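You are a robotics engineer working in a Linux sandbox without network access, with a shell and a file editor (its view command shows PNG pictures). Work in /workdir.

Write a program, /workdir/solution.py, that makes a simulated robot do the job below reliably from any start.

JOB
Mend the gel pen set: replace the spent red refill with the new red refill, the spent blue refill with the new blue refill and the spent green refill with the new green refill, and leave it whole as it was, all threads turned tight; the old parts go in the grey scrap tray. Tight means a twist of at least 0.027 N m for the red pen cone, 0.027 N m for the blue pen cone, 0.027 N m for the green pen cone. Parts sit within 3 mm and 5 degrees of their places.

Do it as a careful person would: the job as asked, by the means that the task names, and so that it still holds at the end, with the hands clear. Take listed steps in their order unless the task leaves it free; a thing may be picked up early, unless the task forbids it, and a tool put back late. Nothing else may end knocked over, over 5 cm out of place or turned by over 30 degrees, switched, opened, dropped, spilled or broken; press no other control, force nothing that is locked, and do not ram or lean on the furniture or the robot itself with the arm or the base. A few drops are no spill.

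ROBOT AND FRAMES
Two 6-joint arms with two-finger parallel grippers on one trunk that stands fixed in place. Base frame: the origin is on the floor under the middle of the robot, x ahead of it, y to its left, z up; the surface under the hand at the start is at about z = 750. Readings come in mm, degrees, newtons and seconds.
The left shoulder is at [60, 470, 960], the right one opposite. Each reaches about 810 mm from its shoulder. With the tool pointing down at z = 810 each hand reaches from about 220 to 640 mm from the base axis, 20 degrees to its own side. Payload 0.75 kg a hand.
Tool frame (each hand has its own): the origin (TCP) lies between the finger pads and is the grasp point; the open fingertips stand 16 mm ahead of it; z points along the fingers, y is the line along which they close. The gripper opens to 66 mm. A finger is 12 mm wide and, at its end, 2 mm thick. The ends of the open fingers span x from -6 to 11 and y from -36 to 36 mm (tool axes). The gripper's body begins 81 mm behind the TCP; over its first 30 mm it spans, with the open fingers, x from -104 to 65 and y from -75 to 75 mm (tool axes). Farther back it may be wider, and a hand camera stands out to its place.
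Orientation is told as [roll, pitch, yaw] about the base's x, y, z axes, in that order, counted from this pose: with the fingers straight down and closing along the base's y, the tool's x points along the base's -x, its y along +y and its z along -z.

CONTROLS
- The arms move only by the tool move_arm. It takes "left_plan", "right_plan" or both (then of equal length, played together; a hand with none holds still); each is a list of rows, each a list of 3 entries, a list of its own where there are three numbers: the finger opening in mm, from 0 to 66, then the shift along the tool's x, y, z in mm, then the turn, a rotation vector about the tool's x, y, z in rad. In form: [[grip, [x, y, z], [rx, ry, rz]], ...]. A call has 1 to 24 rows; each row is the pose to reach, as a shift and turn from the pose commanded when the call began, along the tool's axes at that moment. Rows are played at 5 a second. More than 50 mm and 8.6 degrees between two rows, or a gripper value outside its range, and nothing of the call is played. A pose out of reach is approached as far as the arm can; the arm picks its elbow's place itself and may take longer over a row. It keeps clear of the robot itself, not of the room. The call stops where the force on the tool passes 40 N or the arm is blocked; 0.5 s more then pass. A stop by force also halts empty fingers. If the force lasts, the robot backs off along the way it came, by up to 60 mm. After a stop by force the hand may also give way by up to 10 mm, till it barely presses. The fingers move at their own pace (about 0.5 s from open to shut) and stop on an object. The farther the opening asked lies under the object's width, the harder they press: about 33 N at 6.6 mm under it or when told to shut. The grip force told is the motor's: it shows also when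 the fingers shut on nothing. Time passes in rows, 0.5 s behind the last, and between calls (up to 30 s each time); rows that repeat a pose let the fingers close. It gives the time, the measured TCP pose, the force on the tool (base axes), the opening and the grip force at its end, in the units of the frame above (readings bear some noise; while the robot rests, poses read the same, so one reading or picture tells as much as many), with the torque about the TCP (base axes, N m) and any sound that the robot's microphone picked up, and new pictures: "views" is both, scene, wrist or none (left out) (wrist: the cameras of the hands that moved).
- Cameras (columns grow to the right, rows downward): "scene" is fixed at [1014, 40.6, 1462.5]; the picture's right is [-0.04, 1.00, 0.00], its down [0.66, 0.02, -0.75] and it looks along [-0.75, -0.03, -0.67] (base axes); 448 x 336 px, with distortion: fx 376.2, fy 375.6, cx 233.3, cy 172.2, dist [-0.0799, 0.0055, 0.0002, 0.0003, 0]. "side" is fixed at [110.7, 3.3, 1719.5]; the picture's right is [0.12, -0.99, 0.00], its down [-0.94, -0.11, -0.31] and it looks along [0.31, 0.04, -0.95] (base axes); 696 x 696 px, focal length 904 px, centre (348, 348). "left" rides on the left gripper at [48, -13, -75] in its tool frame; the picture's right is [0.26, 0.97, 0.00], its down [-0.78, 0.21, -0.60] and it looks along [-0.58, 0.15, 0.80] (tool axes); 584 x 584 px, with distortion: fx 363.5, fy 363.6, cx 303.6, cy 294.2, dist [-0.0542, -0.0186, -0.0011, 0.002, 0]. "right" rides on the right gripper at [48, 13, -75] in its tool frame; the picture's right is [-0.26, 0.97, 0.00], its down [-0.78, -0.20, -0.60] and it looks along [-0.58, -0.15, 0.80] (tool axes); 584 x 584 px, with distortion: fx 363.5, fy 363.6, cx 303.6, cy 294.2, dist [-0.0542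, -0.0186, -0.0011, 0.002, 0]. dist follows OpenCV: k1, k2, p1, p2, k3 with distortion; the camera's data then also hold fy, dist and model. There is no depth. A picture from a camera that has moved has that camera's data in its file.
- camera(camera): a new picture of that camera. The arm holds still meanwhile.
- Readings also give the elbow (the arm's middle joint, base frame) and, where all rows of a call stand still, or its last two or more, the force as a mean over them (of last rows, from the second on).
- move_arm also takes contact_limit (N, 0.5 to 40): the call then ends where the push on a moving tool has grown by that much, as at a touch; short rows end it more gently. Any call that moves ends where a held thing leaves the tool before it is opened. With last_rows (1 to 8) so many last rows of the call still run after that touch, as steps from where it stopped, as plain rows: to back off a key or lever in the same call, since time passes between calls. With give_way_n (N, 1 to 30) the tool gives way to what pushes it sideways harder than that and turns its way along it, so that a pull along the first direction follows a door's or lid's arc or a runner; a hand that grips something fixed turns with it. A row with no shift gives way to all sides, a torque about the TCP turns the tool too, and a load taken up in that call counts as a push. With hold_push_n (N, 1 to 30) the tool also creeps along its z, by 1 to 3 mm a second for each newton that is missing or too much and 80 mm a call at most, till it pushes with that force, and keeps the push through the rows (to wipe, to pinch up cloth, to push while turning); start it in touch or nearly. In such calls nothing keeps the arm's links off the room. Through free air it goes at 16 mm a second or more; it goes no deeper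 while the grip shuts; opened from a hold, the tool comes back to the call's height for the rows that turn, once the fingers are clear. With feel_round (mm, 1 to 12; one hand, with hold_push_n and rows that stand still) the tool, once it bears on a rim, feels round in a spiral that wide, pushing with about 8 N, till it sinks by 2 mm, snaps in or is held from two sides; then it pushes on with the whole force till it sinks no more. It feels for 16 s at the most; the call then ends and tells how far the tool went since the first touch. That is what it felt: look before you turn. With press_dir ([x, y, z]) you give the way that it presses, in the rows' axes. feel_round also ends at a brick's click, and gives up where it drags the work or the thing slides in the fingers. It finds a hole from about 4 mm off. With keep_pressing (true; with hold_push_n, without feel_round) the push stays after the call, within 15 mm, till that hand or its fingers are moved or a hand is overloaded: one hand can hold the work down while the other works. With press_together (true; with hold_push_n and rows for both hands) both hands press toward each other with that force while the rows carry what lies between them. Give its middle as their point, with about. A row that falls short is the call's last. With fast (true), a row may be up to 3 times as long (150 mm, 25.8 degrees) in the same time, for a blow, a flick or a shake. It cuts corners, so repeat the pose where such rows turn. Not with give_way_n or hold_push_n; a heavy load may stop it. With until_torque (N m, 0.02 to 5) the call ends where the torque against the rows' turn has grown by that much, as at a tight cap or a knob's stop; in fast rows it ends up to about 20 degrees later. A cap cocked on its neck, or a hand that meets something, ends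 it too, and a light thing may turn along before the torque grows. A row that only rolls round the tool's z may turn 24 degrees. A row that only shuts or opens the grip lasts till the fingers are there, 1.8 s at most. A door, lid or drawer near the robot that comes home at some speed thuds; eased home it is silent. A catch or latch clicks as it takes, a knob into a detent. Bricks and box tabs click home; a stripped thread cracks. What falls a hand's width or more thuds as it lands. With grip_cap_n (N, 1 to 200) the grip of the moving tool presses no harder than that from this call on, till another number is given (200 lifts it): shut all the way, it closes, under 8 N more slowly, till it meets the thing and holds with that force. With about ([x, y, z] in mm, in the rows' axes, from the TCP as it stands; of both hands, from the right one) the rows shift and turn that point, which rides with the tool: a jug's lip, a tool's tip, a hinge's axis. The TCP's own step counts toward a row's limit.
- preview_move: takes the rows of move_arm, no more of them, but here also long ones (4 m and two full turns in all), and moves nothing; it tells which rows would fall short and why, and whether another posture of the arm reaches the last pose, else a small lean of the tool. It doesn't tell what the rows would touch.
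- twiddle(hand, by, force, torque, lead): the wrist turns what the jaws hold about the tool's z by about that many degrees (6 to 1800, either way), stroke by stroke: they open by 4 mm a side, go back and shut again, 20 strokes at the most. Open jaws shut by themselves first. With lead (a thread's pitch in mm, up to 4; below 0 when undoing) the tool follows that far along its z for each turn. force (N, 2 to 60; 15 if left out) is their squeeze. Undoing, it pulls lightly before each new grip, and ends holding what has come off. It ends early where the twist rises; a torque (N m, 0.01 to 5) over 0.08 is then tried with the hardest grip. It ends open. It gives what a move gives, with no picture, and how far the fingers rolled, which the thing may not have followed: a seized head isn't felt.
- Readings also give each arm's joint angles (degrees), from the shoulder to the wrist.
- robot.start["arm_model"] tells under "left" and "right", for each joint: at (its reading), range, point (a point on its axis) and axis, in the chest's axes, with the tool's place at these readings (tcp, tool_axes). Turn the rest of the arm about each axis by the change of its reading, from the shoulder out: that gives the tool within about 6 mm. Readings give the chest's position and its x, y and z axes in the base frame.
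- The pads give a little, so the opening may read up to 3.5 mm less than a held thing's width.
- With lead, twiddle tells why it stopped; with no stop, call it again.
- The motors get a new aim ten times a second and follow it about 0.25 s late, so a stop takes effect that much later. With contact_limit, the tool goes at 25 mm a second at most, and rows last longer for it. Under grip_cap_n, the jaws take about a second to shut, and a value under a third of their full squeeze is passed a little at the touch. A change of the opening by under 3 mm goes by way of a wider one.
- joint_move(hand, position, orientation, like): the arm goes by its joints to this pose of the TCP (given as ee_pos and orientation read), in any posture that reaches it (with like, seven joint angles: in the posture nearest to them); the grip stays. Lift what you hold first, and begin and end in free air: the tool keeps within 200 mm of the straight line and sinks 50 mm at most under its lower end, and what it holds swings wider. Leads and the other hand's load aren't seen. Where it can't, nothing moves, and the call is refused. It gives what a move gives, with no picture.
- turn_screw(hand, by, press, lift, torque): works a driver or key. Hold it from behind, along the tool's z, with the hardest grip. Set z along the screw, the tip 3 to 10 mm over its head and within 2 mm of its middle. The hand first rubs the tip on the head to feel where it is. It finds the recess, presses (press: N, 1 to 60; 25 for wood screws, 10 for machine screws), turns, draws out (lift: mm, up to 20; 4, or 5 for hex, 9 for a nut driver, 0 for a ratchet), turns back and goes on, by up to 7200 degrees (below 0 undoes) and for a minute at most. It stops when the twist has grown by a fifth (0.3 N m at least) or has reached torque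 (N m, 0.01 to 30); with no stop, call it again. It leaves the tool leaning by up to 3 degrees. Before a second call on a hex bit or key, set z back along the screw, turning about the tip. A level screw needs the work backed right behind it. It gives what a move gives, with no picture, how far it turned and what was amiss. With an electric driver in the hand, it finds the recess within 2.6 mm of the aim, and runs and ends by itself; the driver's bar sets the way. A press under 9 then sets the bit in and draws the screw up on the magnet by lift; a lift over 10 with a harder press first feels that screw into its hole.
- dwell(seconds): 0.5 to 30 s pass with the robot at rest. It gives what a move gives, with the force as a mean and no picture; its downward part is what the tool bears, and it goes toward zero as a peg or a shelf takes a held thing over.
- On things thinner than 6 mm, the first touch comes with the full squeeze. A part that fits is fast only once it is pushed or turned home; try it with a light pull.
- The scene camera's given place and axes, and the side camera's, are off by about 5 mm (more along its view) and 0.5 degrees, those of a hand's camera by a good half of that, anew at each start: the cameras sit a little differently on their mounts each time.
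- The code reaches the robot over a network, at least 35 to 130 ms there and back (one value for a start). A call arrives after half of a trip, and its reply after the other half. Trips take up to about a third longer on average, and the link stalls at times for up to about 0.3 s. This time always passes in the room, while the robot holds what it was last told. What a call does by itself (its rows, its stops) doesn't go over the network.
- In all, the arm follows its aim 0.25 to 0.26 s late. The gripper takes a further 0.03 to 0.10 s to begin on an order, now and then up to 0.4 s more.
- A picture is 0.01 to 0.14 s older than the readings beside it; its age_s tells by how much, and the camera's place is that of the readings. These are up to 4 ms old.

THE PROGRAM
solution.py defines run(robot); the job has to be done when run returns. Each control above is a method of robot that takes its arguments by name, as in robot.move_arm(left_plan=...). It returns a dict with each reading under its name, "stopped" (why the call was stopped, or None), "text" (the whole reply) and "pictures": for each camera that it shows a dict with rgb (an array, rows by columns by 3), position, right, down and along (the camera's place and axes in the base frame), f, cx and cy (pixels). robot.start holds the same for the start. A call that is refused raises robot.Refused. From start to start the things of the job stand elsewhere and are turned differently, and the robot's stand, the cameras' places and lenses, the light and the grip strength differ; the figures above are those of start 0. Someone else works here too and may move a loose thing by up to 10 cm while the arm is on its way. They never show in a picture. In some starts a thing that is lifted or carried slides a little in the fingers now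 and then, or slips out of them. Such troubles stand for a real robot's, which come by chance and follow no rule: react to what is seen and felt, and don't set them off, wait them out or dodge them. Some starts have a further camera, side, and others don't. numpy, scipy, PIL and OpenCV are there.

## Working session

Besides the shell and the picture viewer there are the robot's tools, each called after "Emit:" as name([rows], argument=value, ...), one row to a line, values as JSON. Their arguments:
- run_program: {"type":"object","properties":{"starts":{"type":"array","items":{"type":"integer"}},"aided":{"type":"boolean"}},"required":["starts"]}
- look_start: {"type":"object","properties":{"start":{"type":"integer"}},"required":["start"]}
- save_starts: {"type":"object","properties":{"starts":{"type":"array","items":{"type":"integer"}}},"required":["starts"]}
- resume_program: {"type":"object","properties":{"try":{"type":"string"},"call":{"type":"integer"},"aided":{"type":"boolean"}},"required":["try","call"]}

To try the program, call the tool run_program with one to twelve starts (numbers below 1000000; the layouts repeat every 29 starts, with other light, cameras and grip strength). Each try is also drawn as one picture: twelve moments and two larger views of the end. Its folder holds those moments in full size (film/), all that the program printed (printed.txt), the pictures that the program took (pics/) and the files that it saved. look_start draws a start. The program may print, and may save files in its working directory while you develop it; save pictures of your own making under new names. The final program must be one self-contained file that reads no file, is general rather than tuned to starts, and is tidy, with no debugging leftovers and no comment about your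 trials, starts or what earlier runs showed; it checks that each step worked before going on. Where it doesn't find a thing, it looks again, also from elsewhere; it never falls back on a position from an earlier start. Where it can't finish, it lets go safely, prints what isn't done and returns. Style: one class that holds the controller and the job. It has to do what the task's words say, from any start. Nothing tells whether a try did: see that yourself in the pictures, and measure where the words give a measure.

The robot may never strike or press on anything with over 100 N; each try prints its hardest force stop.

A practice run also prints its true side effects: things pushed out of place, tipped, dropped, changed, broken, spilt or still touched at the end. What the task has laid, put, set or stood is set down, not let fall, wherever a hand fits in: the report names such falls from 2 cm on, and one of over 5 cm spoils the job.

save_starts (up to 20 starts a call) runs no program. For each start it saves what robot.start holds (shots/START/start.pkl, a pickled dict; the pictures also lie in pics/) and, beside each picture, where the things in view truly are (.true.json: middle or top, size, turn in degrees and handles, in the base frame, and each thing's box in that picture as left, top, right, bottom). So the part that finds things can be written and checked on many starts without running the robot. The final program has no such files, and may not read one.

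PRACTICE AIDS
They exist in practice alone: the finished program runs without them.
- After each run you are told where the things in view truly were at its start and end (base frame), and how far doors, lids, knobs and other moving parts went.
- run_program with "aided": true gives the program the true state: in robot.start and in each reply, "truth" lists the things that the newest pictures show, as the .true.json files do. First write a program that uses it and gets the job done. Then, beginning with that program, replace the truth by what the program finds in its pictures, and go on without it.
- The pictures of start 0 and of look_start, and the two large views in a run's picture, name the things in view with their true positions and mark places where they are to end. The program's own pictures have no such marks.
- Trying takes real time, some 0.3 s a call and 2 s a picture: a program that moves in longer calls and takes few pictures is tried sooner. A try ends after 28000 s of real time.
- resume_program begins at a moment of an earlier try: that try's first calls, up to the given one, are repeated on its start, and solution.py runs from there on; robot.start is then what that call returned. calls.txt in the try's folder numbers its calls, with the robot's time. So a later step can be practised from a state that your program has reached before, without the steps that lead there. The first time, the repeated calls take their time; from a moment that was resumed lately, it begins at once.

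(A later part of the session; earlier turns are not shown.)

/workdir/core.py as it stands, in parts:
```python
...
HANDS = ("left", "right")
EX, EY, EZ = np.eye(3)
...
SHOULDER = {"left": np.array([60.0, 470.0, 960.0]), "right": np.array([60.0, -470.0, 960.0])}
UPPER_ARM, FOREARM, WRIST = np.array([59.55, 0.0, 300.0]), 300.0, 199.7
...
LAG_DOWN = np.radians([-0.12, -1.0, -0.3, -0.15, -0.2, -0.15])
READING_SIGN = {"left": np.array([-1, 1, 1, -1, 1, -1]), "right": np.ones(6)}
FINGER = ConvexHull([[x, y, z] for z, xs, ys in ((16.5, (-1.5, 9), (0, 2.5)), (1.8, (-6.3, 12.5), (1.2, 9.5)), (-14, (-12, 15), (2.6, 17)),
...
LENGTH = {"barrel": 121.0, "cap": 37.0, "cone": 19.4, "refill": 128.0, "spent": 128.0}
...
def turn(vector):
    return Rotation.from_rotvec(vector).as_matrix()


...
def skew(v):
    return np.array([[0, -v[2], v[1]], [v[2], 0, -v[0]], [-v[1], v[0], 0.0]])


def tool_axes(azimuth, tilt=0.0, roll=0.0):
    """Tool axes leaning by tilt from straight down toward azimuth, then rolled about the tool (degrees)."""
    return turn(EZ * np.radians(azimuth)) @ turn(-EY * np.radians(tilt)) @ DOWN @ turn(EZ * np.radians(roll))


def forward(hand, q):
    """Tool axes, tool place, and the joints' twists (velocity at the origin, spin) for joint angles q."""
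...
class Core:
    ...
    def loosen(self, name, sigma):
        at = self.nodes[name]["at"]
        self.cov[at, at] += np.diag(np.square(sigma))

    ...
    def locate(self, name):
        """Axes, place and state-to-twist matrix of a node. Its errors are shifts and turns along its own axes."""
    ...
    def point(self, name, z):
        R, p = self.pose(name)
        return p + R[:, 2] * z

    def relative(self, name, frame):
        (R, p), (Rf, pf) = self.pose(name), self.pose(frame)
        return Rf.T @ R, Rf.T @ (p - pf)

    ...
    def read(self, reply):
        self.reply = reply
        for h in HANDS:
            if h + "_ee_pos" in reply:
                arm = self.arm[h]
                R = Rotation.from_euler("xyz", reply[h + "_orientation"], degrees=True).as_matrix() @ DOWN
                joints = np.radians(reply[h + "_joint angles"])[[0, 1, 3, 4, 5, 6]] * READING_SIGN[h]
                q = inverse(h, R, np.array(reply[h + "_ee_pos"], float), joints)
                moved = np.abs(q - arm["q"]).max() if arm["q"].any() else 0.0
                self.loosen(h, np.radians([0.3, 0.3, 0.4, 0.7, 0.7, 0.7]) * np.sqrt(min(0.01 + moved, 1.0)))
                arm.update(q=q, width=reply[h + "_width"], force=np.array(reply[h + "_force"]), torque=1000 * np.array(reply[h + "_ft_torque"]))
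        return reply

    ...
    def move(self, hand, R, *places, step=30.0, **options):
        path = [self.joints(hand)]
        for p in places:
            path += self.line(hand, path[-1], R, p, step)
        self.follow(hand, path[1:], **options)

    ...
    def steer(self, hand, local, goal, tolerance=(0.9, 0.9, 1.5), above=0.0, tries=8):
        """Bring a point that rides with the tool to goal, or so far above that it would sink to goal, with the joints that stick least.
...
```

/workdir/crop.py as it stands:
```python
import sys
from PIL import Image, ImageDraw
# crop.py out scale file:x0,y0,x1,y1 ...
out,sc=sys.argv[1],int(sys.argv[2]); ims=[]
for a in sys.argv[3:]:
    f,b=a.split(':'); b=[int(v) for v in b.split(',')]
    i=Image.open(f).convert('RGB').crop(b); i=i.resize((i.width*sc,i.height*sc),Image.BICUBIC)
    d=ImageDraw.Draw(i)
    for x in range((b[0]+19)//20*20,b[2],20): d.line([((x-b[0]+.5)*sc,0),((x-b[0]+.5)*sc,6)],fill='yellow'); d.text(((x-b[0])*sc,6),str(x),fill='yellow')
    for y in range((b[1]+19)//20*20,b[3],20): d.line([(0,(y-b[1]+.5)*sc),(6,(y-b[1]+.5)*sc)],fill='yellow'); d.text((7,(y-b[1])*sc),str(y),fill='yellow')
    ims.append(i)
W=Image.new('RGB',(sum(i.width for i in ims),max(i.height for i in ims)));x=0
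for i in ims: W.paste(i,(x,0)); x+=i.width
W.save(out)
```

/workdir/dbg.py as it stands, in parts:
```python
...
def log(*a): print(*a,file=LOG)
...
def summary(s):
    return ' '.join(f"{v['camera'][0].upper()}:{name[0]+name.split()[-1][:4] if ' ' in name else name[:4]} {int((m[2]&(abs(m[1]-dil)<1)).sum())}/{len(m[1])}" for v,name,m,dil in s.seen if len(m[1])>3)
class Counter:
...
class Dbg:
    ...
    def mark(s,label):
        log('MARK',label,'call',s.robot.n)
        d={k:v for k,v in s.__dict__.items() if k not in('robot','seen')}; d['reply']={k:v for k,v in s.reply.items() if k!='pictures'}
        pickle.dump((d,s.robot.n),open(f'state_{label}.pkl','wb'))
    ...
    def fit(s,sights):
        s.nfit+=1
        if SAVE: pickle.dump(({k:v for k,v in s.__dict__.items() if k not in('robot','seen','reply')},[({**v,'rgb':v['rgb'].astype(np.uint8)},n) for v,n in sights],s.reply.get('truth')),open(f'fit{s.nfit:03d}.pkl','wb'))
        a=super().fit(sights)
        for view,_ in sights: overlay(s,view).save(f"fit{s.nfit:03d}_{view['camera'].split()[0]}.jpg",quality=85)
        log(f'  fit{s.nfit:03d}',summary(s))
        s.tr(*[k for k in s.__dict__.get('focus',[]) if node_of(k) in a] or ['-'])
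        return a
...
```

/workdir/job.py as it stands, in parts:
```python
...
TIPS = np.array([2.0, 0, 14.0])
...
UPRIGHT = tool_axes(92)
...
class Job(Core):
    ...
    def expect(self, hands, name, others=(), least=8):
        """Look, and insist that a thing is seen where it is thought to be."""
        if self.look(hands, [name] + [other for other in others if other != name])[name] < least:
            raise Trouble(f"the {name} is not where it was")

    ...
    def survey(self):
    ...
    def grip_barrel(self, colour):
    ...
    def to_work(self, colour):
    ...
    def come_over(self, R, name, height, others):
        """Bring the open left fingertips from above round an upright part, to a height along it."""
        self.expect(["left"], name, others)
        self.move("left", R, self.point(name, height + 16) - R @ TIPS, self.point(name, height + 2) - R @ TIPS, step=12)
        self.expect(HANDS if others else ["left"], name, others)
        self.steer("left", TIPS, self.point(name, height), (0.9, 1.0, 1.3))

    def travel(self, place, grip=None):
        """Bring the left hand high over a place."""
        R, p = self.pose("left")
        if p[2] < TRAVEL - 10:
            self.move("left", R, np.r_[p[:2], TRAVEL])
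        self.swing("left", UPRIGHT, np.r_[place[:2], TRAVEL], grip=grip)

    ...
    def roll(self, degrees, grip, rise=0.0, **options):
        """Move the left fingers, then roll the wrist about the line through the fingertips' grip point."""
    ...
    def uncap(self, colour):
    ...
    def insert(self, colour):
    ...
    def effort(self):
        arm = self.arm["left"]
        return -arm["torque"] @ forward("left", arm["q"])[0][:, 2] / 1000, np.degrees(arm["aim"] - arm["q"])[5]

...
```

```bash
cd /workdir && cat > u.py <<'E'
import pickle,glob,sys
from job import *
from dbg import *
def load(f):
    d,sights,truth=pickle.load(open(f,'rb')); s=Job.__new__(Job); s.__dict__.update(d)
    return s,[({**v,'rgb':v['rgb'].astype(np.float32)},n) for v,n in sights],truth
if __name__=='__main__':
  for k in range(47,53):
    s,sights,truth=load(f'runs/031_start23/fit{k:03d}.pkl')
    def line(): 
        R,p,J=s.locate('left'); Jp=J[:3]-skew(p)@J[3:]
        return f"hand {p.round(1)} sd {np.sqrt(np.diag(Jp@s.cov@Jp.T)).round(1)} cone rel {s.nodes['red cone']['p'].round(1)} in barrel {s.relative('red cone','red barrel')[1].round(1)} cam {s.nodes['left camera']['p'].round(1)}"
    print(k,'pre ',line()); s.fit(sights); print(k,'post',line(),summary(s))
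E
python u.py; python crop.py m.png 2 runs/031_start23/fit049_left.jpg:450,250,750,600 runs/031_start23/fit050_left.jpg:450,250,750,600  runs/031_start23/fit050_right.jpg:500,450,800,800
```

```text
47 pre  hand [331.5  73.6 922.6] sd [4.3 4.  4.1] cone rel [ 2.2 -0.  18.9] in barrel [  0.8  -0.5 144.8] cam [ 45.5 -12.1 -74.1]
47 post hand [331.9  75.5 923.2] sd [2.2 1.8 1.2] cone rel [ 1.6 -0.1 19.8] in barrel [  1.4   2.9 144.4] cam [ 45.5 -12.  -74.1] L:rcone 27/29 L:rbarr 24/37 R:rcone 10/16 R:rbarr 21/24
48 pre  hand [330.8  72.6 905.9] sd [2.4 2.1 1.5] cone rel [ 1.6 -0.1 19.8] in barrel [ -0.1   0.6 127. ] cam [ 45.5 -12.  -74.1]
48 post hand [331.2  72.3 907.2] sd [2.2 1.9 1. ] cone rel [ 1.6 -0.  20.1] in barrel [  0.2   0.3 128.2] cam [ 45.5 -12.  -74.1] L:rcone 21/29 L:rbarr 25/37 R:rcone 14/22 R:rbarr 21/24
49 pre  hand [331.7  71.8 904. ] sd [2.4 2.1 1.3] cone rel [ 1.6 -0.  20.1] in barrel [  0.6  -0.3 124.9] cam [ 45.5 -12.  -74.1]
49 post hand [331.8  71.7 904.6] sd [2.3 1.9 1. ] cone rel [ 1.6  0.  20.1] in barrel [  0.8  -0.7 125.6] cam [ 45.5 -12.  -74.1] L:rcone 23/29 L:rbarr 22/37 R:rcone 5/21 R:rbarr 20/24
50 pre  hand [331.2  72.8 902.7] sd [2.5 2.1 1.3] cone rel [ 1.6  0.  20.1] in barrel [  0.7   0.7 123.7] cam [ 45.5 -12.  -74.1]
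50 post hand [331.4  71.9 905.1] sd [2.3 2.  0.9] cone rel [ 1.8  0.  19.8] in barrel [  0.4  -0.2 126.6] cam [ 45.5 -12.  -74.1] L:rcone 22/29 L:rbarr 22/37 R:rcone 2/21 R:rbarr 20/24
51 pre  hand [330.7  71.4 904.7] sd [2.5 2.1 1.2] cone rel [ 1.8  0.  19.8] in barrel [ -0.5  -0.5 125.9] cam [ 45.5 -12.  -74.1]
51 post hand [330.7  71.3 905.4] sd [2.4 2.  0.9] cone rel [ 1.7  0.  19.8] in barrel [ -0.4  -0.8 126.7] cam [ 45.5 -12.  -74.1] L:rcone 24/29 L:rbarr 22/36 R:rcone 4/21 R:rbarr 20/24
52 pre  hand [330.4  72.4 906.3] sd [2.6 2.2 1.3] cone rel [ 1.7  0.  19.8] in barrel [ -0.6   0.3 127.5] cam [ 45.5 -12.  -74.1]
52 post hand [330.2  72.9 906.2] sd [2.4 2.  0.9] cone rel [ 1.8  0.  19.7] in barrel [ -0.6   0.7 127.5] cam [ 45.5 -12.  -74.1] L:rcone 21/29 L:rbarr 22/37 R:rcone 4/17 R:rbarr 19/24
```

View /workdir/m.png

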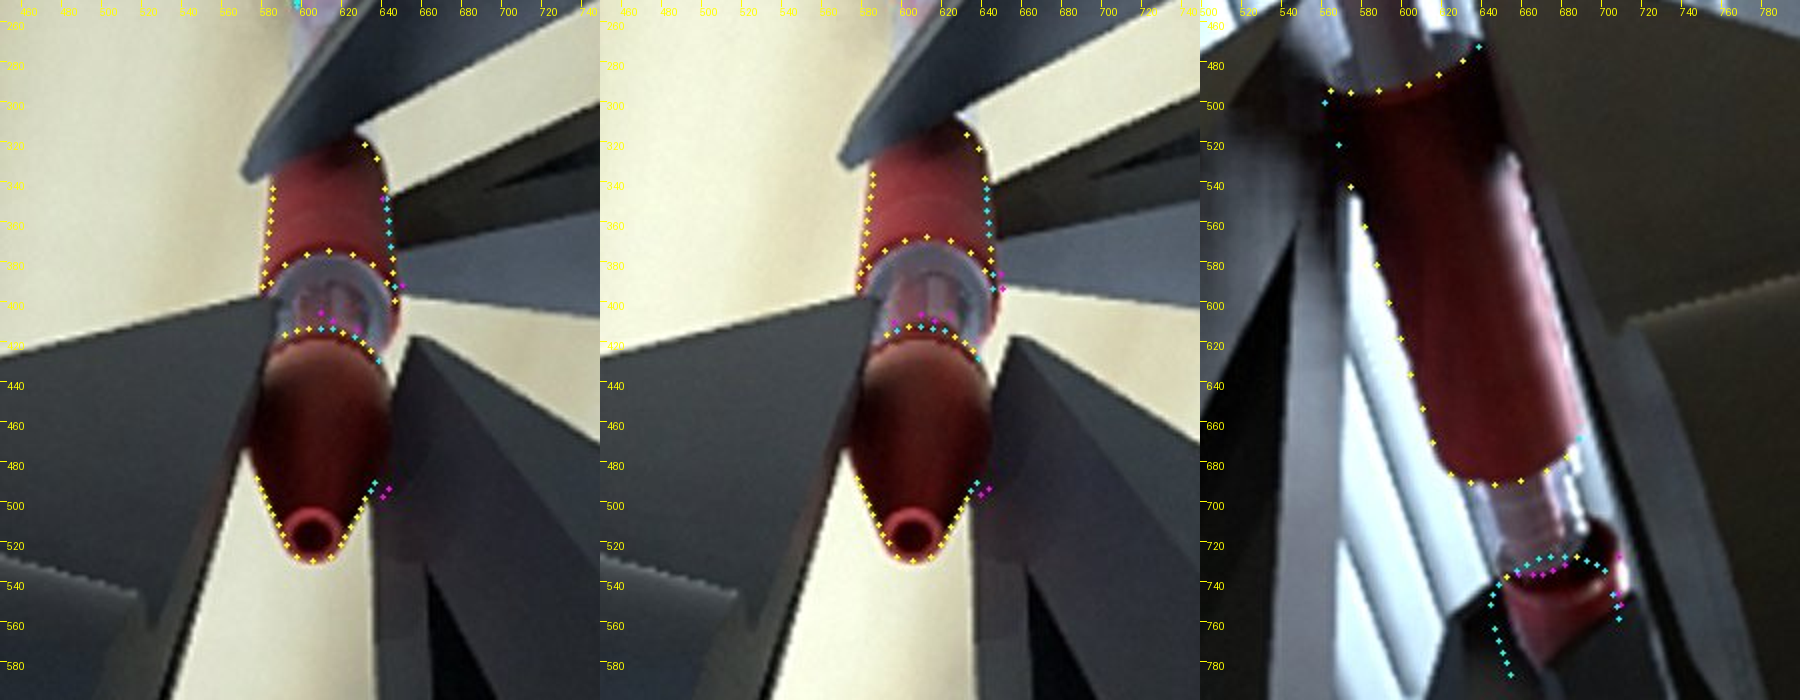

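```bash
cd /workdir && cat > reg2.py <<'E'
import pickle,sys
from job import *
np.set_printoptions(precision=2,suppress=True,linewidth=220)
o=pickle.load(open('held.pkl','rb'))
def grav(h,q):
    # rough gravity torques per joint for unit masses at elbow, wrist, tool
    R,p,tw=forward(h,q); w=p-R[:,2]*WRIST; g=np.zeros(6)
    el=SHOULDER[h]+turn(EZ*q[0])@turn(EY*q[1])@UPPER_ARM
    for m,x,last in ((0.6,el,1),(0.8,w,2),(0.9,w+R[:,2]*90+R[:,0]*8,5)):
        for j in range(last+1): g[j]+=m*-9.81*(tw[:3,j]+np.cross(tw[3:,j],x))[2]/1000
    return g
for h in HANDS:
  for run in ('start1','start3','start5','start10','start20'):
    E=[e for e in o if e['run']==run and e['h']==h and not e['n'].endswith('spent')]
    seg=-1;last=(-9,'');A=[];b=[];segs=[]
    for e in E:
        if e['fit']-last[0]>3 or e['n']!=last[1]: seg+=1; first=e
        last=(e['fit'],e['n']); e['seg']=seg
        L=LENGTH[e['n'].split()[1]]/2 
        Rr,pr=e['rel']; loc=pr+Rr[:,2]*L
        if h=='left': Rr,pr=first['rel']; loc=pr+Rr[:,2]*L
        R,p,tw=forward(h,e['q']+E[0]['dq']); x=p+R@loc
        e['J']=(tw[:3]-skew(x)@tw[3:])*np.pi/180; e['r']=e['true']-x; e['R']=R; e['g']=grav(h,e['q']); e['s']=np.sign(e['aim']-e['q'])
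    ns=seg+1
    res=[]
    for model in ('const','sag','back'):
        rows=[]
        for e in E:
            S=np.zeros((3,3*ns)); S[:,3*e['seg']:3*e['seg']+3]=e['R']
            rows.append(np.c_[e['J'],e['J']*e['g']*(model!='const'),e['J']*e['s']*(model=='back'),S])
        A=np.vstack(rows); b=np.concatenate([e['r'] for e in E])
        P=np.r_[np.full(6,3.),np.full(6,1.),np.full(6,.3),np.full(3*ns,.6)]
        x=np.linalg.solve(A.T@A/.4**2+np.diag(P**-2.),A.T@b/.4**2); r=(b-A@x).reshape(-1,3)
        res.append(f"{model} {r.std(0)} seg {x[18:].reshape(-1,3).std(0)}")
    print(h[0],run,len(E),' | '.join(res),'\n      sag',x[6:12],'back',x[12:18])
E
python reg2.py
```

```text
l start1 49 const [0.36 0.47 0.54] seg [0.57 0.3  1.62] | sag [0.35 0.45 0.56] seg [0.57 0.3  1.55] | back [0.36 0.42 0.55] seg [0.56 0.3  1.53] 
      sag [ 0.   -0.02  0.09  0.6   0.77  0.  ] back [-0.    0.03 -0.    0.02 -0.04  0.01]
l start3 50 const [0.37 0.4  0.5 ] seg [0.81 0.32 1.64] | sag [0.35 0.39 0.47] seg [0.82 0.32 1.51] | back [0.33 0.4  0.43] seg [0.8  0.3  1.38] 
      sag [ 0.   -0.07  0.18 -0.58 -0.45 -0.  ] back [ 0.02  0.03  0.04 -0.   -0.03  0.26]
l start5 47 const [0.36 0.31 0.39] seg [0.42 0.24 1.46] | sag [0.36 0.31 0.4 ] seg [0.43 0.24 1.42] | back [0.35 0.31 0.39] seg [0.45 0.22 1.34] 
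      sag [ 0.   -0.02  0.08 -0.28  0.01 -0.  ] back [-0.01  0.03  0.01 -0.02 -0.02  0.08]
l start10 51 const [0.55 0.38 2.84] seg [0.77 0.29 1.6 ] | sag [0.46 0.42 2.81] seg [0.78 0.2  1.49] | back [0.45 0.39 2.79] seg [0.77 0.2  1.53] 
      sag [ 0.   -0.1   0.33 -0.07 -2.01  0.  ] back [ 0.02  0.05  0.02  0.02  0.   -0.13]
l start20 52 const [0.49 0.4  0.5 ] seg [0.63 0.23 1.27] | sag [0.46 0.4  0.45] seg [0.63 0.22 1.35] | back [0.38 0.4  0.45] seg [0.58 0.25 1.28] 
      sag [ 0.    0.05  0.04  0.41  1.56 -0.  ] back [ 0.01  0.02  0.03 -0.01  0.07 -0.21]
r start1 146 const [0.65 0.68 0.72] seg [0.33 0.15 0.44] | sag [0.6  0.67 0.67] seg [0.33 0.17 0.43] | back [0.58 0.67 0.66] seg [0.28 0.16 0.4 ] 
      sag [ 0.    0.2  -0.15  3.67  0.23 -0.  ] back [-0.    0.01 -0.03  0.01 -0.05  0.  ]
r start3 148 const [0.65 0.67 0.63] seg [0.25 0.46 0.52] | sag [0.64 0.66 0.6 ] seg [0.2  0.47 0.48] | back [0.58 0.67 0.57] seg [0.26 0.44 0.49] 
      sag [ 0.   -0.04  0.33  2.7   0.12 -0.  ] back [ 0.01  0.01  0.03 -0.02 -0.09  0.08]
r start5 149 const [0.4  0.48 0.71] seg [0.39 0.21 0.37] | sag [0.38 0.43 0.53] seg [0.48 0.13 0.38] | back [0.39 0.42 0.52] seg [0.48 0.13 0.39] 
      sag [ 0.    0.25 -0.15 -2.15  1.38 -0.01] back [ 0.01  0.    0.01 -0.02  0.01 -0.15]
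r start10 176 const [0.52 0.45 0.5 ] seg [0.28 0.29 0.51] | sag [0.53 0.45 0.45] seg [0.23 0.31 0.52] | back [0.51 0.45 0.44] seg [0.27 0.27 0.53] 
      sag [ 0.   -0.05  0.08  1.33 -0.82 -0.  ] back [ 0.   -0.   -0.03 -0.   -0.04  0.06]
r start20 156 const [0.83 0.78 0.65] seg [0.3  0.28 0.19] | sag [0.77 0.73 0.6 ] seg [0.25 0.24 0.2 ] | back [0.76 0.72 0.59] seg [0.26 0.21 0.21] 
      sag [ 0.    0.02  0.75  0.8  -0.03 -0.01] back [ 0.01  0.01  0.02 -0.05 -0.03 -0.1 ]
```

```bash
cd /workdir && cat >> reg2.py <<'E'
    if h=='left':
        txt={}
        for k in range(ns):
            e=[e for e in E if e['seg']==k][0]; txt.setdefault(e['n'].split()[1],[]).append(x[18+3*k:21+3*k][[0,2]].round(1).tolist())
        print('   XX',txt)
    print('   XX big',[(e['fit'],e['n'],rr.round(1).tolist()) for e,rr in zip(E,r) if np.abs(rr).max()>2.2][:6])
E
python reg2.py | grep XX | cut -c1-420
```

```text
   XX {'cap': [[-0.8, 1.1], [-0.4, 0.5], [-0.1, 0.7], [-0.4, -0.4], [-0.7, 0.7], [-0.4, 0.1]], 'cone': [[-0.3, -0.8], [-1.0, 0.4], [0.3, -1.3], [0.1, -2.0], [0.7, -2.7], [0.8, -2.4]], 'refill': [[-0.9, 2.9], [-0.9, 1.9], [-0.5, 1.1]]}
   XX big []
   XX {'cap': [[-0.8, 0.5], [-0.0, -0.3], [-1.1, 1.5], [0.0, -0.3], [-1.1, 1.5], [0.7, -0.6]], 'cone': [[-0.2, -1.9], [-1.4, -0.0], [0.6, -2.5], [-1.4, 1.0], [0.1, -1.4], [0.2, -1.7]], 'refill': [[-1.4, 2.0], [-1.9, 2.0], [-0.6, 0.5]]}
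   XX big []
   XX {'cap': [[-0.4, 1.0], [-0.1, 0.3], [-0.3, 1.1], [0.8, -0.1], [-1.3, 1.6], [-0.1, -0.3]], 'cone': [[0.1, -0.9], [0.0, -1.3], [0.1, -2.2], [0.1, -1.2], [-0.1, -1.9], [-0.4, -1.1]], 'refill': [[-0.8, 1.1], [-0.3, 1.4], [-0.4, 2.3]]}
   XX big []
   XX {'cap': [[-1.1, 1.6], [-0.9, 0.7], [-1.1, 1.4], [-0.2, -0.2], [-1.2, 1.5], [0.2, 0.0]], 'cone': [[0.2, -1.1], [-1.1, 1.2], [-0.2, -0.8], [-1.4, -0.4], [-0.2, -0.5], [1.1, -1.8]], 'refill': [[-1.9, 1.3], [-0.7, 1.3], [-1.6, -4.1]]}
   XX big [(118, 'blue refill', [1.5, -0.6, 3.2]), (182, 'green refill', [0.5, -0.2, -3.1]), (183, 'green refill', [-0.8, 0.1, -3.5]), (184, 'green refill', [-0.0, 0.4, -3.8]), (185, 'green refill', [0.2, 0.1, -3.7]), (186, 'green refill', [-0.4, 0.3, 17.9])]
   XX {'cap': [[-0.6, 1.2], [-0.0, -0.0], [-0.5, 1.1], [0.4, -1.0], [-0.8, 1.7], [-0.2, -0.5]], 'cone': [[-0.1, -0.8], [-0.8, -0.7], [1.0, -2.4], [-0.5, 0.2], [0.7, -1.8], [-0.7, -1.0]], 'refill': [[-1.2, 0.8], [-0.6, 2.3], [-0.3, 0.9]]}
   XX big []
   XX big []
   XX big []
   XX big []
   XX big []
   XX big []
```

```bash
cd /workdir && cp core.py old/core31.py && cp job.py old/job31.py && grep -h -A12 "== draw" runs/031*/log.txt | grep "fingers" | sed 's/.* w / /' | tr '\n' ';' && python - <<'E'
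s=open('core.py').read()
s=s.replace("""                moved = np.abs(q - arm["q"]).max() if arm["q"].any() else 0.0
                self.loosen(h, np.radians([0.3, 0.3, 0.4, 0.7, 0.7, 0.7]) * np.sqrt(min(0.01 + moved, 1.0)))
""","""                self.loosen(h, DRIFT * np.sqrt(np.abs(q - arm["q"]).clip(max=1.0)))
""")
s=s.replace("READING_SIGN =","DRIFT = np.radians([0.1, 0.1, 0.12, 0.3, 0.3, 0.3])\nREADING_SIGN =")
open('core.py','w').write(s)
E
cat > solution.py <<'E'
import sys; sys.path.insert(0,'/workdir')
from dbg import *
from job import *
import traceback
@marked
class X(Dbg,Job): pass
def run(robot):
    s=X(Counter(robot)); s.standing=None; self=s; c='red'
    s.focus=[f'{c} pen barrel',f'{c} pen cap',f'{c} pen cone']
    try:
        s.survey(); s.grip_barrel(c); s.to_work(c); s.uncap(c)
        barrel,cone='red barrel','red cone'
        self.travel(self.point(cone, 0), 22)
        self.move("left", UPRIGHT, self.point(cone, 50))
        self.expect(["left"], cone, [barrel])
        self.roll(160, 22)
        self.come_over(tool_axes(92,0,160), cone, 6.0, [barrel])
        a=s.arm['left']; q0=a['q'][5]; rho=lambda: np.degrees(a['q'][5]-q0)
        for g,thr in ((18,.02),(18,.03),(24,.02),(24,.03),(24,.04),(30,.03),(18,.02),(24,.025)):
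            s.roll(-150,0,.6,grip_cap_n=g); r0=rho()
            s.roll(210,0,-.6,until_torque=thr); st=bool(s.reply['stopped']); r1=rho(); e1=s.effort()
            txt=s.reply['stopped']
            s.roll(max(60-r1,23),0); e2=s.effort(); es=[]
            for _ in range(3): s.read(s.robot.dwell(seconds=.5)); es.append(s.effort()[0])
            log('TRIAL',g,thr,'from %.0f stop %s at %.0f'%(r0,st,r1),np.round(e1,2),'then',np.round(e2,2),np.round(es,3),a['width'],txt)
            s.roll(-rho(),23)
            self.expect(['left'], cone, [barrel])
            self.steer("left", TIPS, self.point(cone, 6))
        log(s.reply['text']); log(s.robot.dwell(seconds=.5)['text'])
    except Exception:
        log(traceback.format_exc()); s.mark('failed')
E
```

```text
 2.3 28.4  ; 2.4 27.7  ; 1.7 28.3  ; 2.1 29.8  ; 2.4 29.2  ; 2.4 29.7  ; 2.1 25.5  ; 2.1 25.9  ; 2.3 25.8  ; 2.4 26.5  ; 1.9 26.0  ; 2.4 23.2  ; 2.4 22.6  ; 2.3 22.9  ; 2.3 27.9  ; 2.4 30.6  ; 2.4 31.1  ; 2.1 31.1  ; 2.3 29.7  ; 2.5 30.8  ; 6.4 28.8  ; 20.6 0.0  ;
```

Emit:
run_program(starts=[8,6,23], aided=true)

```text
start 8: the program ran to its end; ended at 171 s after 139 calls; force stops 0; side effects: gel red is still touched; picture: runs/032_start8/film.png
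truly, at the start (base frame, mm): red pen barrel middle [460.0, 100.0, 827.0], turned -90.0 degrees; new red refill middle [400.0, 200.0, 823.0], turned -90.0 degrees; blue pen barrel middle [460.0, 30.0, 827.0], turned -90.0 degrees; new blue refill middle [400.0, 300.0, 823.0], turned -90.0 degrees; green pen barrel middle [460.0, -40.0, 827.0], turned -90.0 degrees; new green refill middle [400.0, 250.0, 823.0], turned -90.0 degrees; red pen cone middle [460.0, 100.0, 890.0], turned -90.0 degrees; red pen cap middle [460.0, 99.0, 897.0], turned -90.0 degrees; blue pen cone middle [460.0, 30.0, 890.0], turned -90.0 degrees; blue pen cap middle [460.0, 29.0, 897.0], turned -90.0 degrees; green pen cone middle [460.0, -40.0, 890.0], turned -90.0 degrees; green pen cap middle [460.0, -41.0, 897.0], turned -90.0 degrees; spent red refill middle [460.0, 100.0, 839.0], turned -90.0 degrees; spent blue refill middle [460.0, 30.0, 839.0], turned -90.0 degrees; spent green refill middle [460.0, -40.0, 839.0], turned -90.0 degrees; grey scrap tray top [390.0, -205.0, 763.0], turned -90.0 degrees
truly, at the end (base frame, mm): red pen barrel middle [340.0, 78.0, 820.0], turned -68.0 degrees; new red refill middle [400.0, 200.0, 823.0], turned -90.0 degrees; blue pen barrel middle [460.0, 30.0, 827.0], turned -90.0 degrees; new blue refill middle [400.0, 300.0, 823.0], turned -90.0 degrees; green pen barrel middle [460.0, -40.0, 827.0], turned -90.0 degrees; new green refill middle [400.0, 250.0, 823.0], turned -90.0 degrees; red pen cone middle [339.0, 78.0, 882.0], turned -68.0 degrees; red pen cap middle [286.0, 228.0, 777.0], turned -76.0 degrees; blue pen cone middle [460.0, 30.0, 890.0], turned -90.0 degrees; blue pen cap middle [460.0, 29.0, 897.0], turned -90.0 degrees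; green pen cone middle [460.0, -40.0, 890.0], turned -90.0 degrees; green pen cap middle [460.0, -41.0, 897.0], turned -90.0 degrees; spent red refill middle [339.0, 78.0, 831.0], turned -68.0 degrees; spent blue refill middle [460.0, 30.0, 839.0], turned -90.0 degrees; spent green refill middle [460.0, -40.0, 839.0], turned -90.0 degrees; grey scrap tray top [390.0, -205.0, 763.0], turned -90.0 degrees

start 6: the program ran to its end; ended at 169 s after 131 calls; force stops 0; side effects: gel red is still touched; picture: runs/032_start6/film.png
truly, at the start (base frame, mm): red pen barrel middle [460.0, 100.0, 827.0], turned -90.0 degrees; new red refill middle [400.0, 200.0, 823.0], turned -90.0 degrees; blue pen barrel middle [460.0, 30.0, 827.0], turned -90.0 degrees; new blue refill middle [400.0, 300.0, 823.0], turned -90.0 degrees; green pen barrel middle [460.0, -40.0, 827.0], turned -90.0 degrees; new green refill middle [400.0, 250.0, 823.0], turned -90.0 degrees; red pen cone middle [460.0, 100.0, 890.0], turned -90.0 degrees; red pen cap middle [460.0, 99.0, 897.0], turned -90.0 degrees; blue pen cone middle [460.0, 30.0, 890.0], turned -90.0 degrees; blue pen cap middle [460.0, 29.0, 897.0], turned -90.0 degrees; green pen cone middle [460.0, -40.0, 890.0], turned -90.0 degrees; green pen cap middle [460.0, -41.0, 897.0], turned -90.0 degrees; spent red refill middle [460.0, 100.0, 839.0], turned -90.0 degrees; spent blue refill middle [460.0, 30.0, 839.0], turned -90.0 degrees; spent green refill middle [460.0, -40.0, 839.0], turned -90.0 degrees; grey scrap tray top [390.0, -205.0, 763.0], turned -90.0 degrees
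truly, at the end (base frame, mm): red pen barrel middle [323.0, 80.0, 820.0], turned -97.0 degrees; new red refill middle [400.0, 200.0, 823.0], turned -90.0 degrees; blue pen barrel middle [460.0, 30.0, 827.0], turned -90.0 degrees; new blue refill middle [400.0, 300.0, 823.0], turned -90.0 degrees; green pen barrel middle [460.0, -40.0, 827.0], turned -90.0 degrees; new green refill middle [400.0, 250.0, 823.0], turned -90.0 degrees; red pen cone middle [322.0, 81.0, 883.0], turned -97.0 degrees; red pen cap middle [283.0, 226.0, 777.0], turned -75.0 degrees; blue pen cone middle [460.0, 30.0, 890.0], turned -90.0 degrees; blue pen cap middle [460.0, 29.0, 897.0], turned -90.0 degrees; green pen cone middle [460.0, -40.0, 890.0], turned -90.0 degrees; green pen cap middle [460.0, -41.0, 897.0], turned -90.0 degrees; spent red refill middle [322.0, 80.0, 832.0], turned -97.0 degrees; spent blue refill middle [460.0, 30.0, 839.0], turned -90.0 degrees; spent green refill middle [460.0, -40.0, 839.0], turned -90.0 degrees; grey scrap tray top [390.0, -205.0, 763.0], turned -90.0 degrees

start 23: the program ran to its end; ended at 175 s after 137 calls; force stops 0; side effects: gel red is still touched; picture: runs/032_start23/film.png
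truly, at the start (base frame, mm): red pen barrel middle [460.0, 100.0, 827.0], turned -90.0 degrees; new red refill middle [400.0, 200.0, 823.0], turned -90.0 degrees; blue pen barrel middle [460.0, 30.0, 827.0], turned -90.0 degrees; new blue refill middle [400.0, 300.0, 823.0], turned -90.0 degrees; green pen barrel middle [460.0, -40.0, 827.0], turned -90.0 degrees; new green refill middle [400.0, 250.0, 823.0], turned -90.0 degrees; red pen cone middle [460.0, 100.0, 890.0], turned -90.0 degrees; red pen cap middle [460.0, 99.0, 897.0], turned -90.0 degrees; blue pen cap middle [460.0, 28.0, 897.0], turned -90.0 degrees; green pen cone middle [460.0, -40.0, 890.0], turned -90.0 degrees; green pen cap middle [460.0, -41.0, 897.0], turned -90.0 degrees; spent green refill middle [460.0, -40.0, 839.0], turned -90.0 degrees; grey scrap tray top [390.0, -205.0, 763.0], turned -90.0 degrees; grey scrap tray middle [390.0, -205.0, 770.0], turned -90.0 degrees; gel pen work board middle [400.0, 30.0, 774.0], turned -90.0 degrees; pen stand middle [460.0, 30.0, 781.0], turned -90.0 degrees
truly, at the end (base frame, mm): red pen barrel middle [328.0, 76.0, 821.0], turned -102.0 degrees; new red refill middle [400.0, 200.0, 823.0], turned -90.0 degrees; blue pen barrel middle [460.0, 30.0, 827.0], turned -90.0 degrees; new blue refill middle [400.0, 300.0, 823.0], turned -90.0 degrees; green pen barrel middle [460.0, -40.0, 827.0], turned -90.0 degrees; new green refill middle [400.0, 250.0, 823.0], turned -90.0 degrees; red pen cone middle [330.0, 77.0, 883.0], turned -102.0 degrees; red pen cap middle [288.0, 222.0, 777.0], turned -75.0 degrees; blue pen cone middle [460.0, 30.0, 890.0], turned -90.0 degrees; blue pen cap middle [460.0, 28.0, 897.0], turned -90.0 degrees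; green pen cone middle [460.0, -40.0, 890.0], turned -90.0 degrees; green pen cap middle [460.0, -41.0, 897.0], turned -90.0 degrees; spent red refill middle [328.0, 76.0, 832.0], turned -103.0 degrees; spent blue refill middle [460.0, 30.0, 839.0], turned -90.0 degrees; spent green refill middle [460.0, -40.0, 839.0], turned -90.0 degrees; grey scrap tray top [390.0, -205.0, 763.0], turned -90.0 degrees
```

```bash
cd /workdir && for d in runs/032*; do echo $d; grep -h "TRIAL\|Trouble\|Error" $d/log.txt | cut -c1-130; sed -n '/TRIAL/,$p' $d/log.txt | grep "TRUE red \(cone\|barrel\)" | sed 's/.*\] y \([-0-9.]*\) t \([0-9.]*\).*/\1/' | paste - - | awk '{printf "%d(%d) ",$2-$1,$1}'; echo; done; grep -h TRIAL runs/032*/log.txt | grep -o "stopped in.*" | sort | uniq | head -2; tail -22 runs/032_start8/log.txt | grep -i "torque\|mean" | cut -c1-200
```

```text
runs/032_start23
TRIAL 18 0.02 from -149 stop True at 6 [-0.02  0.  ] then [0.   0.89] [0.05 0.06 0.03] 9.1 stopped in row 8 (left hand): the torqu
TRIAL 18 0.03 from -150 stop False at 58 [0.09 1.24] then [0.08 1.43] [0.14 0.07 0.11] 8.7 None
TRIAL 24 0.02 from -149 stop True at 2 [-0.02  0.  ] then [0.08 1.16] [0.11 0.14 0.11] 8.6 stopped in row 9 (left hand): the torqu
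TRIAL 24 0.03 from -149 stop True at 13 [-0.02  0.  ] then [0.11 1.58] [0.12 0.11 0.11] 8.5 stopped in row 9 (left hand): the torq
TRIAL 24 0.04 from -150 stop True at 23 [-0.03  0.  ] then [0.02 1.1 ] [0.07 0.06 0.05] 8.6 stopped in row 9 (left hand): the torq
TRIAL 30 0.03 from -149 stop True at 14 [-0.01  0.  ] then [0.05 1.33] [0.05 0.06 0.06] 8.5 stopped in row 9 (left hand): the torq
TRIAL 18 0.02 from -149 stop True at -2 [0.01 0.  ] then [0.08 1.22] [0.06 0.09 0.06] 8.9 stopped in row 8 (left hand): the torque
TRIAL 24 0.025 from -149 stop True at 14 [-0.08  0.  ] then [0.03 1.28] [0.05 0.07 0.05] 8.6 stopped in row 9 (left hand): the tor
0(-74) 0(-73) 0(-84) 0(-101) 0(-102) 0(-102) 0(-102) 0(-102) 
runs/032_start6
TRIAL 18 0.02 from -150 stop True at 10 [-0.04  0.  ] then [0.06 1.24] [0.07 0.07 0.1 ] 8.9 stopped in row 9 (left hand): the torq
TRIAL 18 0.03 from -150 stop True at 12 [-0.03  0.  ] then [0.02 1.09] [0.07 0.07 0.06] 8.8 stopped in row 9 (left hand): the torq
TRIAL 24 0.02 from -149 stop True at 6 [-0.01  0.  ] then [0.08 1.19] [0.07 0.07 0.1 ] 8.7 stopped in row 9 (left hand): the torqu
TRIAL 24 0.03 from -149 stop True at 44 [-0.07  0.  ] then [0.05 1.4 ] [0.07 0.09 0.08] 8.7 stopped in row 10 (left hand): the tor
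TRIAL 24 0.04 from -150 stop True at 7 [-0.09  0.  ] then [0.12 1.49] [0.1  0.15 0.1 ] 8.7 stopped in row 9 (left hand): the torqu
TRIAL 30 0.03 from -149 stop True at 5 [-0.03  0.  ] then [0.09 1.45] [0.13 0.14 0.13] 8.5 stopped in row 9 (left hand): the torqu
TRIAL 18 0.02 from -148 stop True at -5 [-0.04  0.  ] then [0.11 1.35] [0.12 0.07 0.12] 8.8 stopped in row 9 (left hand): the torq
TRIAL 24 0.025 from -149 stop True at 6 [-0.  0.] then [0.09 1.4 ] [0.07 0.06 0.08] 8.6 stopped in row 9 (left hand): the torque g
0(-75) 0(-75) -1(-74) 0(-74) 0(-74) 0(-86) 0(-94) 0(-97) 
runs/032_start8
TRIAL 18 0.02 from -150 stop True at -8 [-0.  0.] then [0.1  1.11] [0.06 0.06 0.05] 8.8 stopped in row 8 (left hand): the torque g
TRIAL 18 0.03 from -151 stop True at -6 [-0.06  0.  ] then [0.09 1.15] [0.07 0.05 0.05] 9.1 stopped in row 8 (left hand): the torq
TRIAL 24 0.02 from -149 stop True at -8 [-0.06  0.  ] then [0.1 0.8] [0.1  0.05 0.05] 8.6 stopped in row 8 (left hand): the torque
TRIAL 24 0.03 from -149 stop True at 4 [-0.04  0.  ] then [0.05 1.23] [0.09 0.08 0.05] 8.8 stopped in row 9 (left hand): the torqu
TRIAL 24 0.04 from -148 stop True at -4 [-0.02  0.  ] then [0.03 0.91] [0.05 0.03 0.06] 8.4 stopped in row 8 (left hand): the torq
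TRIAL 30 0.03 from -149 stop True at 1 [-0.03  0.  ] then [0.08 1.52] [0.09 0.1  0.07] 8.6 stopped in row 8 (left hand): the torqu
TRIAL 18 0.02 from -149 stop True at 13 [-0.09  0.  ] then [0.01 0.8 ] [0.01 0.02 0.02] 8.8 stopped in row 9 (left hand): the torq
TRIAL 24 0.025 from -148 stop True at -36 [0.01 0.  ] then [0.12 0.8 ] [0.1  0.09 0.1 ] 8.8 stopped in row 7 (left hand): the torq
0(-76) 0(-75) 0(-72) 0(-69) 0(-67) 0(-67) 0(-65) 0(-68) 
stopped in row 10 (left hand): the torque grew by the amount asked; the commanded pose is now the measured one
stopped in row 7 (left hand): the torque grew by the amount asked; the commanded pose is now the measured one
left_mean force: [-0.22, 0.27, -1.53]
left_ft_torque: [-0.08, -0.1, 0.01]
right_mean force: [-0.26, -1.05, 0.97]
right_ft_torque: [-0.06, 0.11, -0.02]
```

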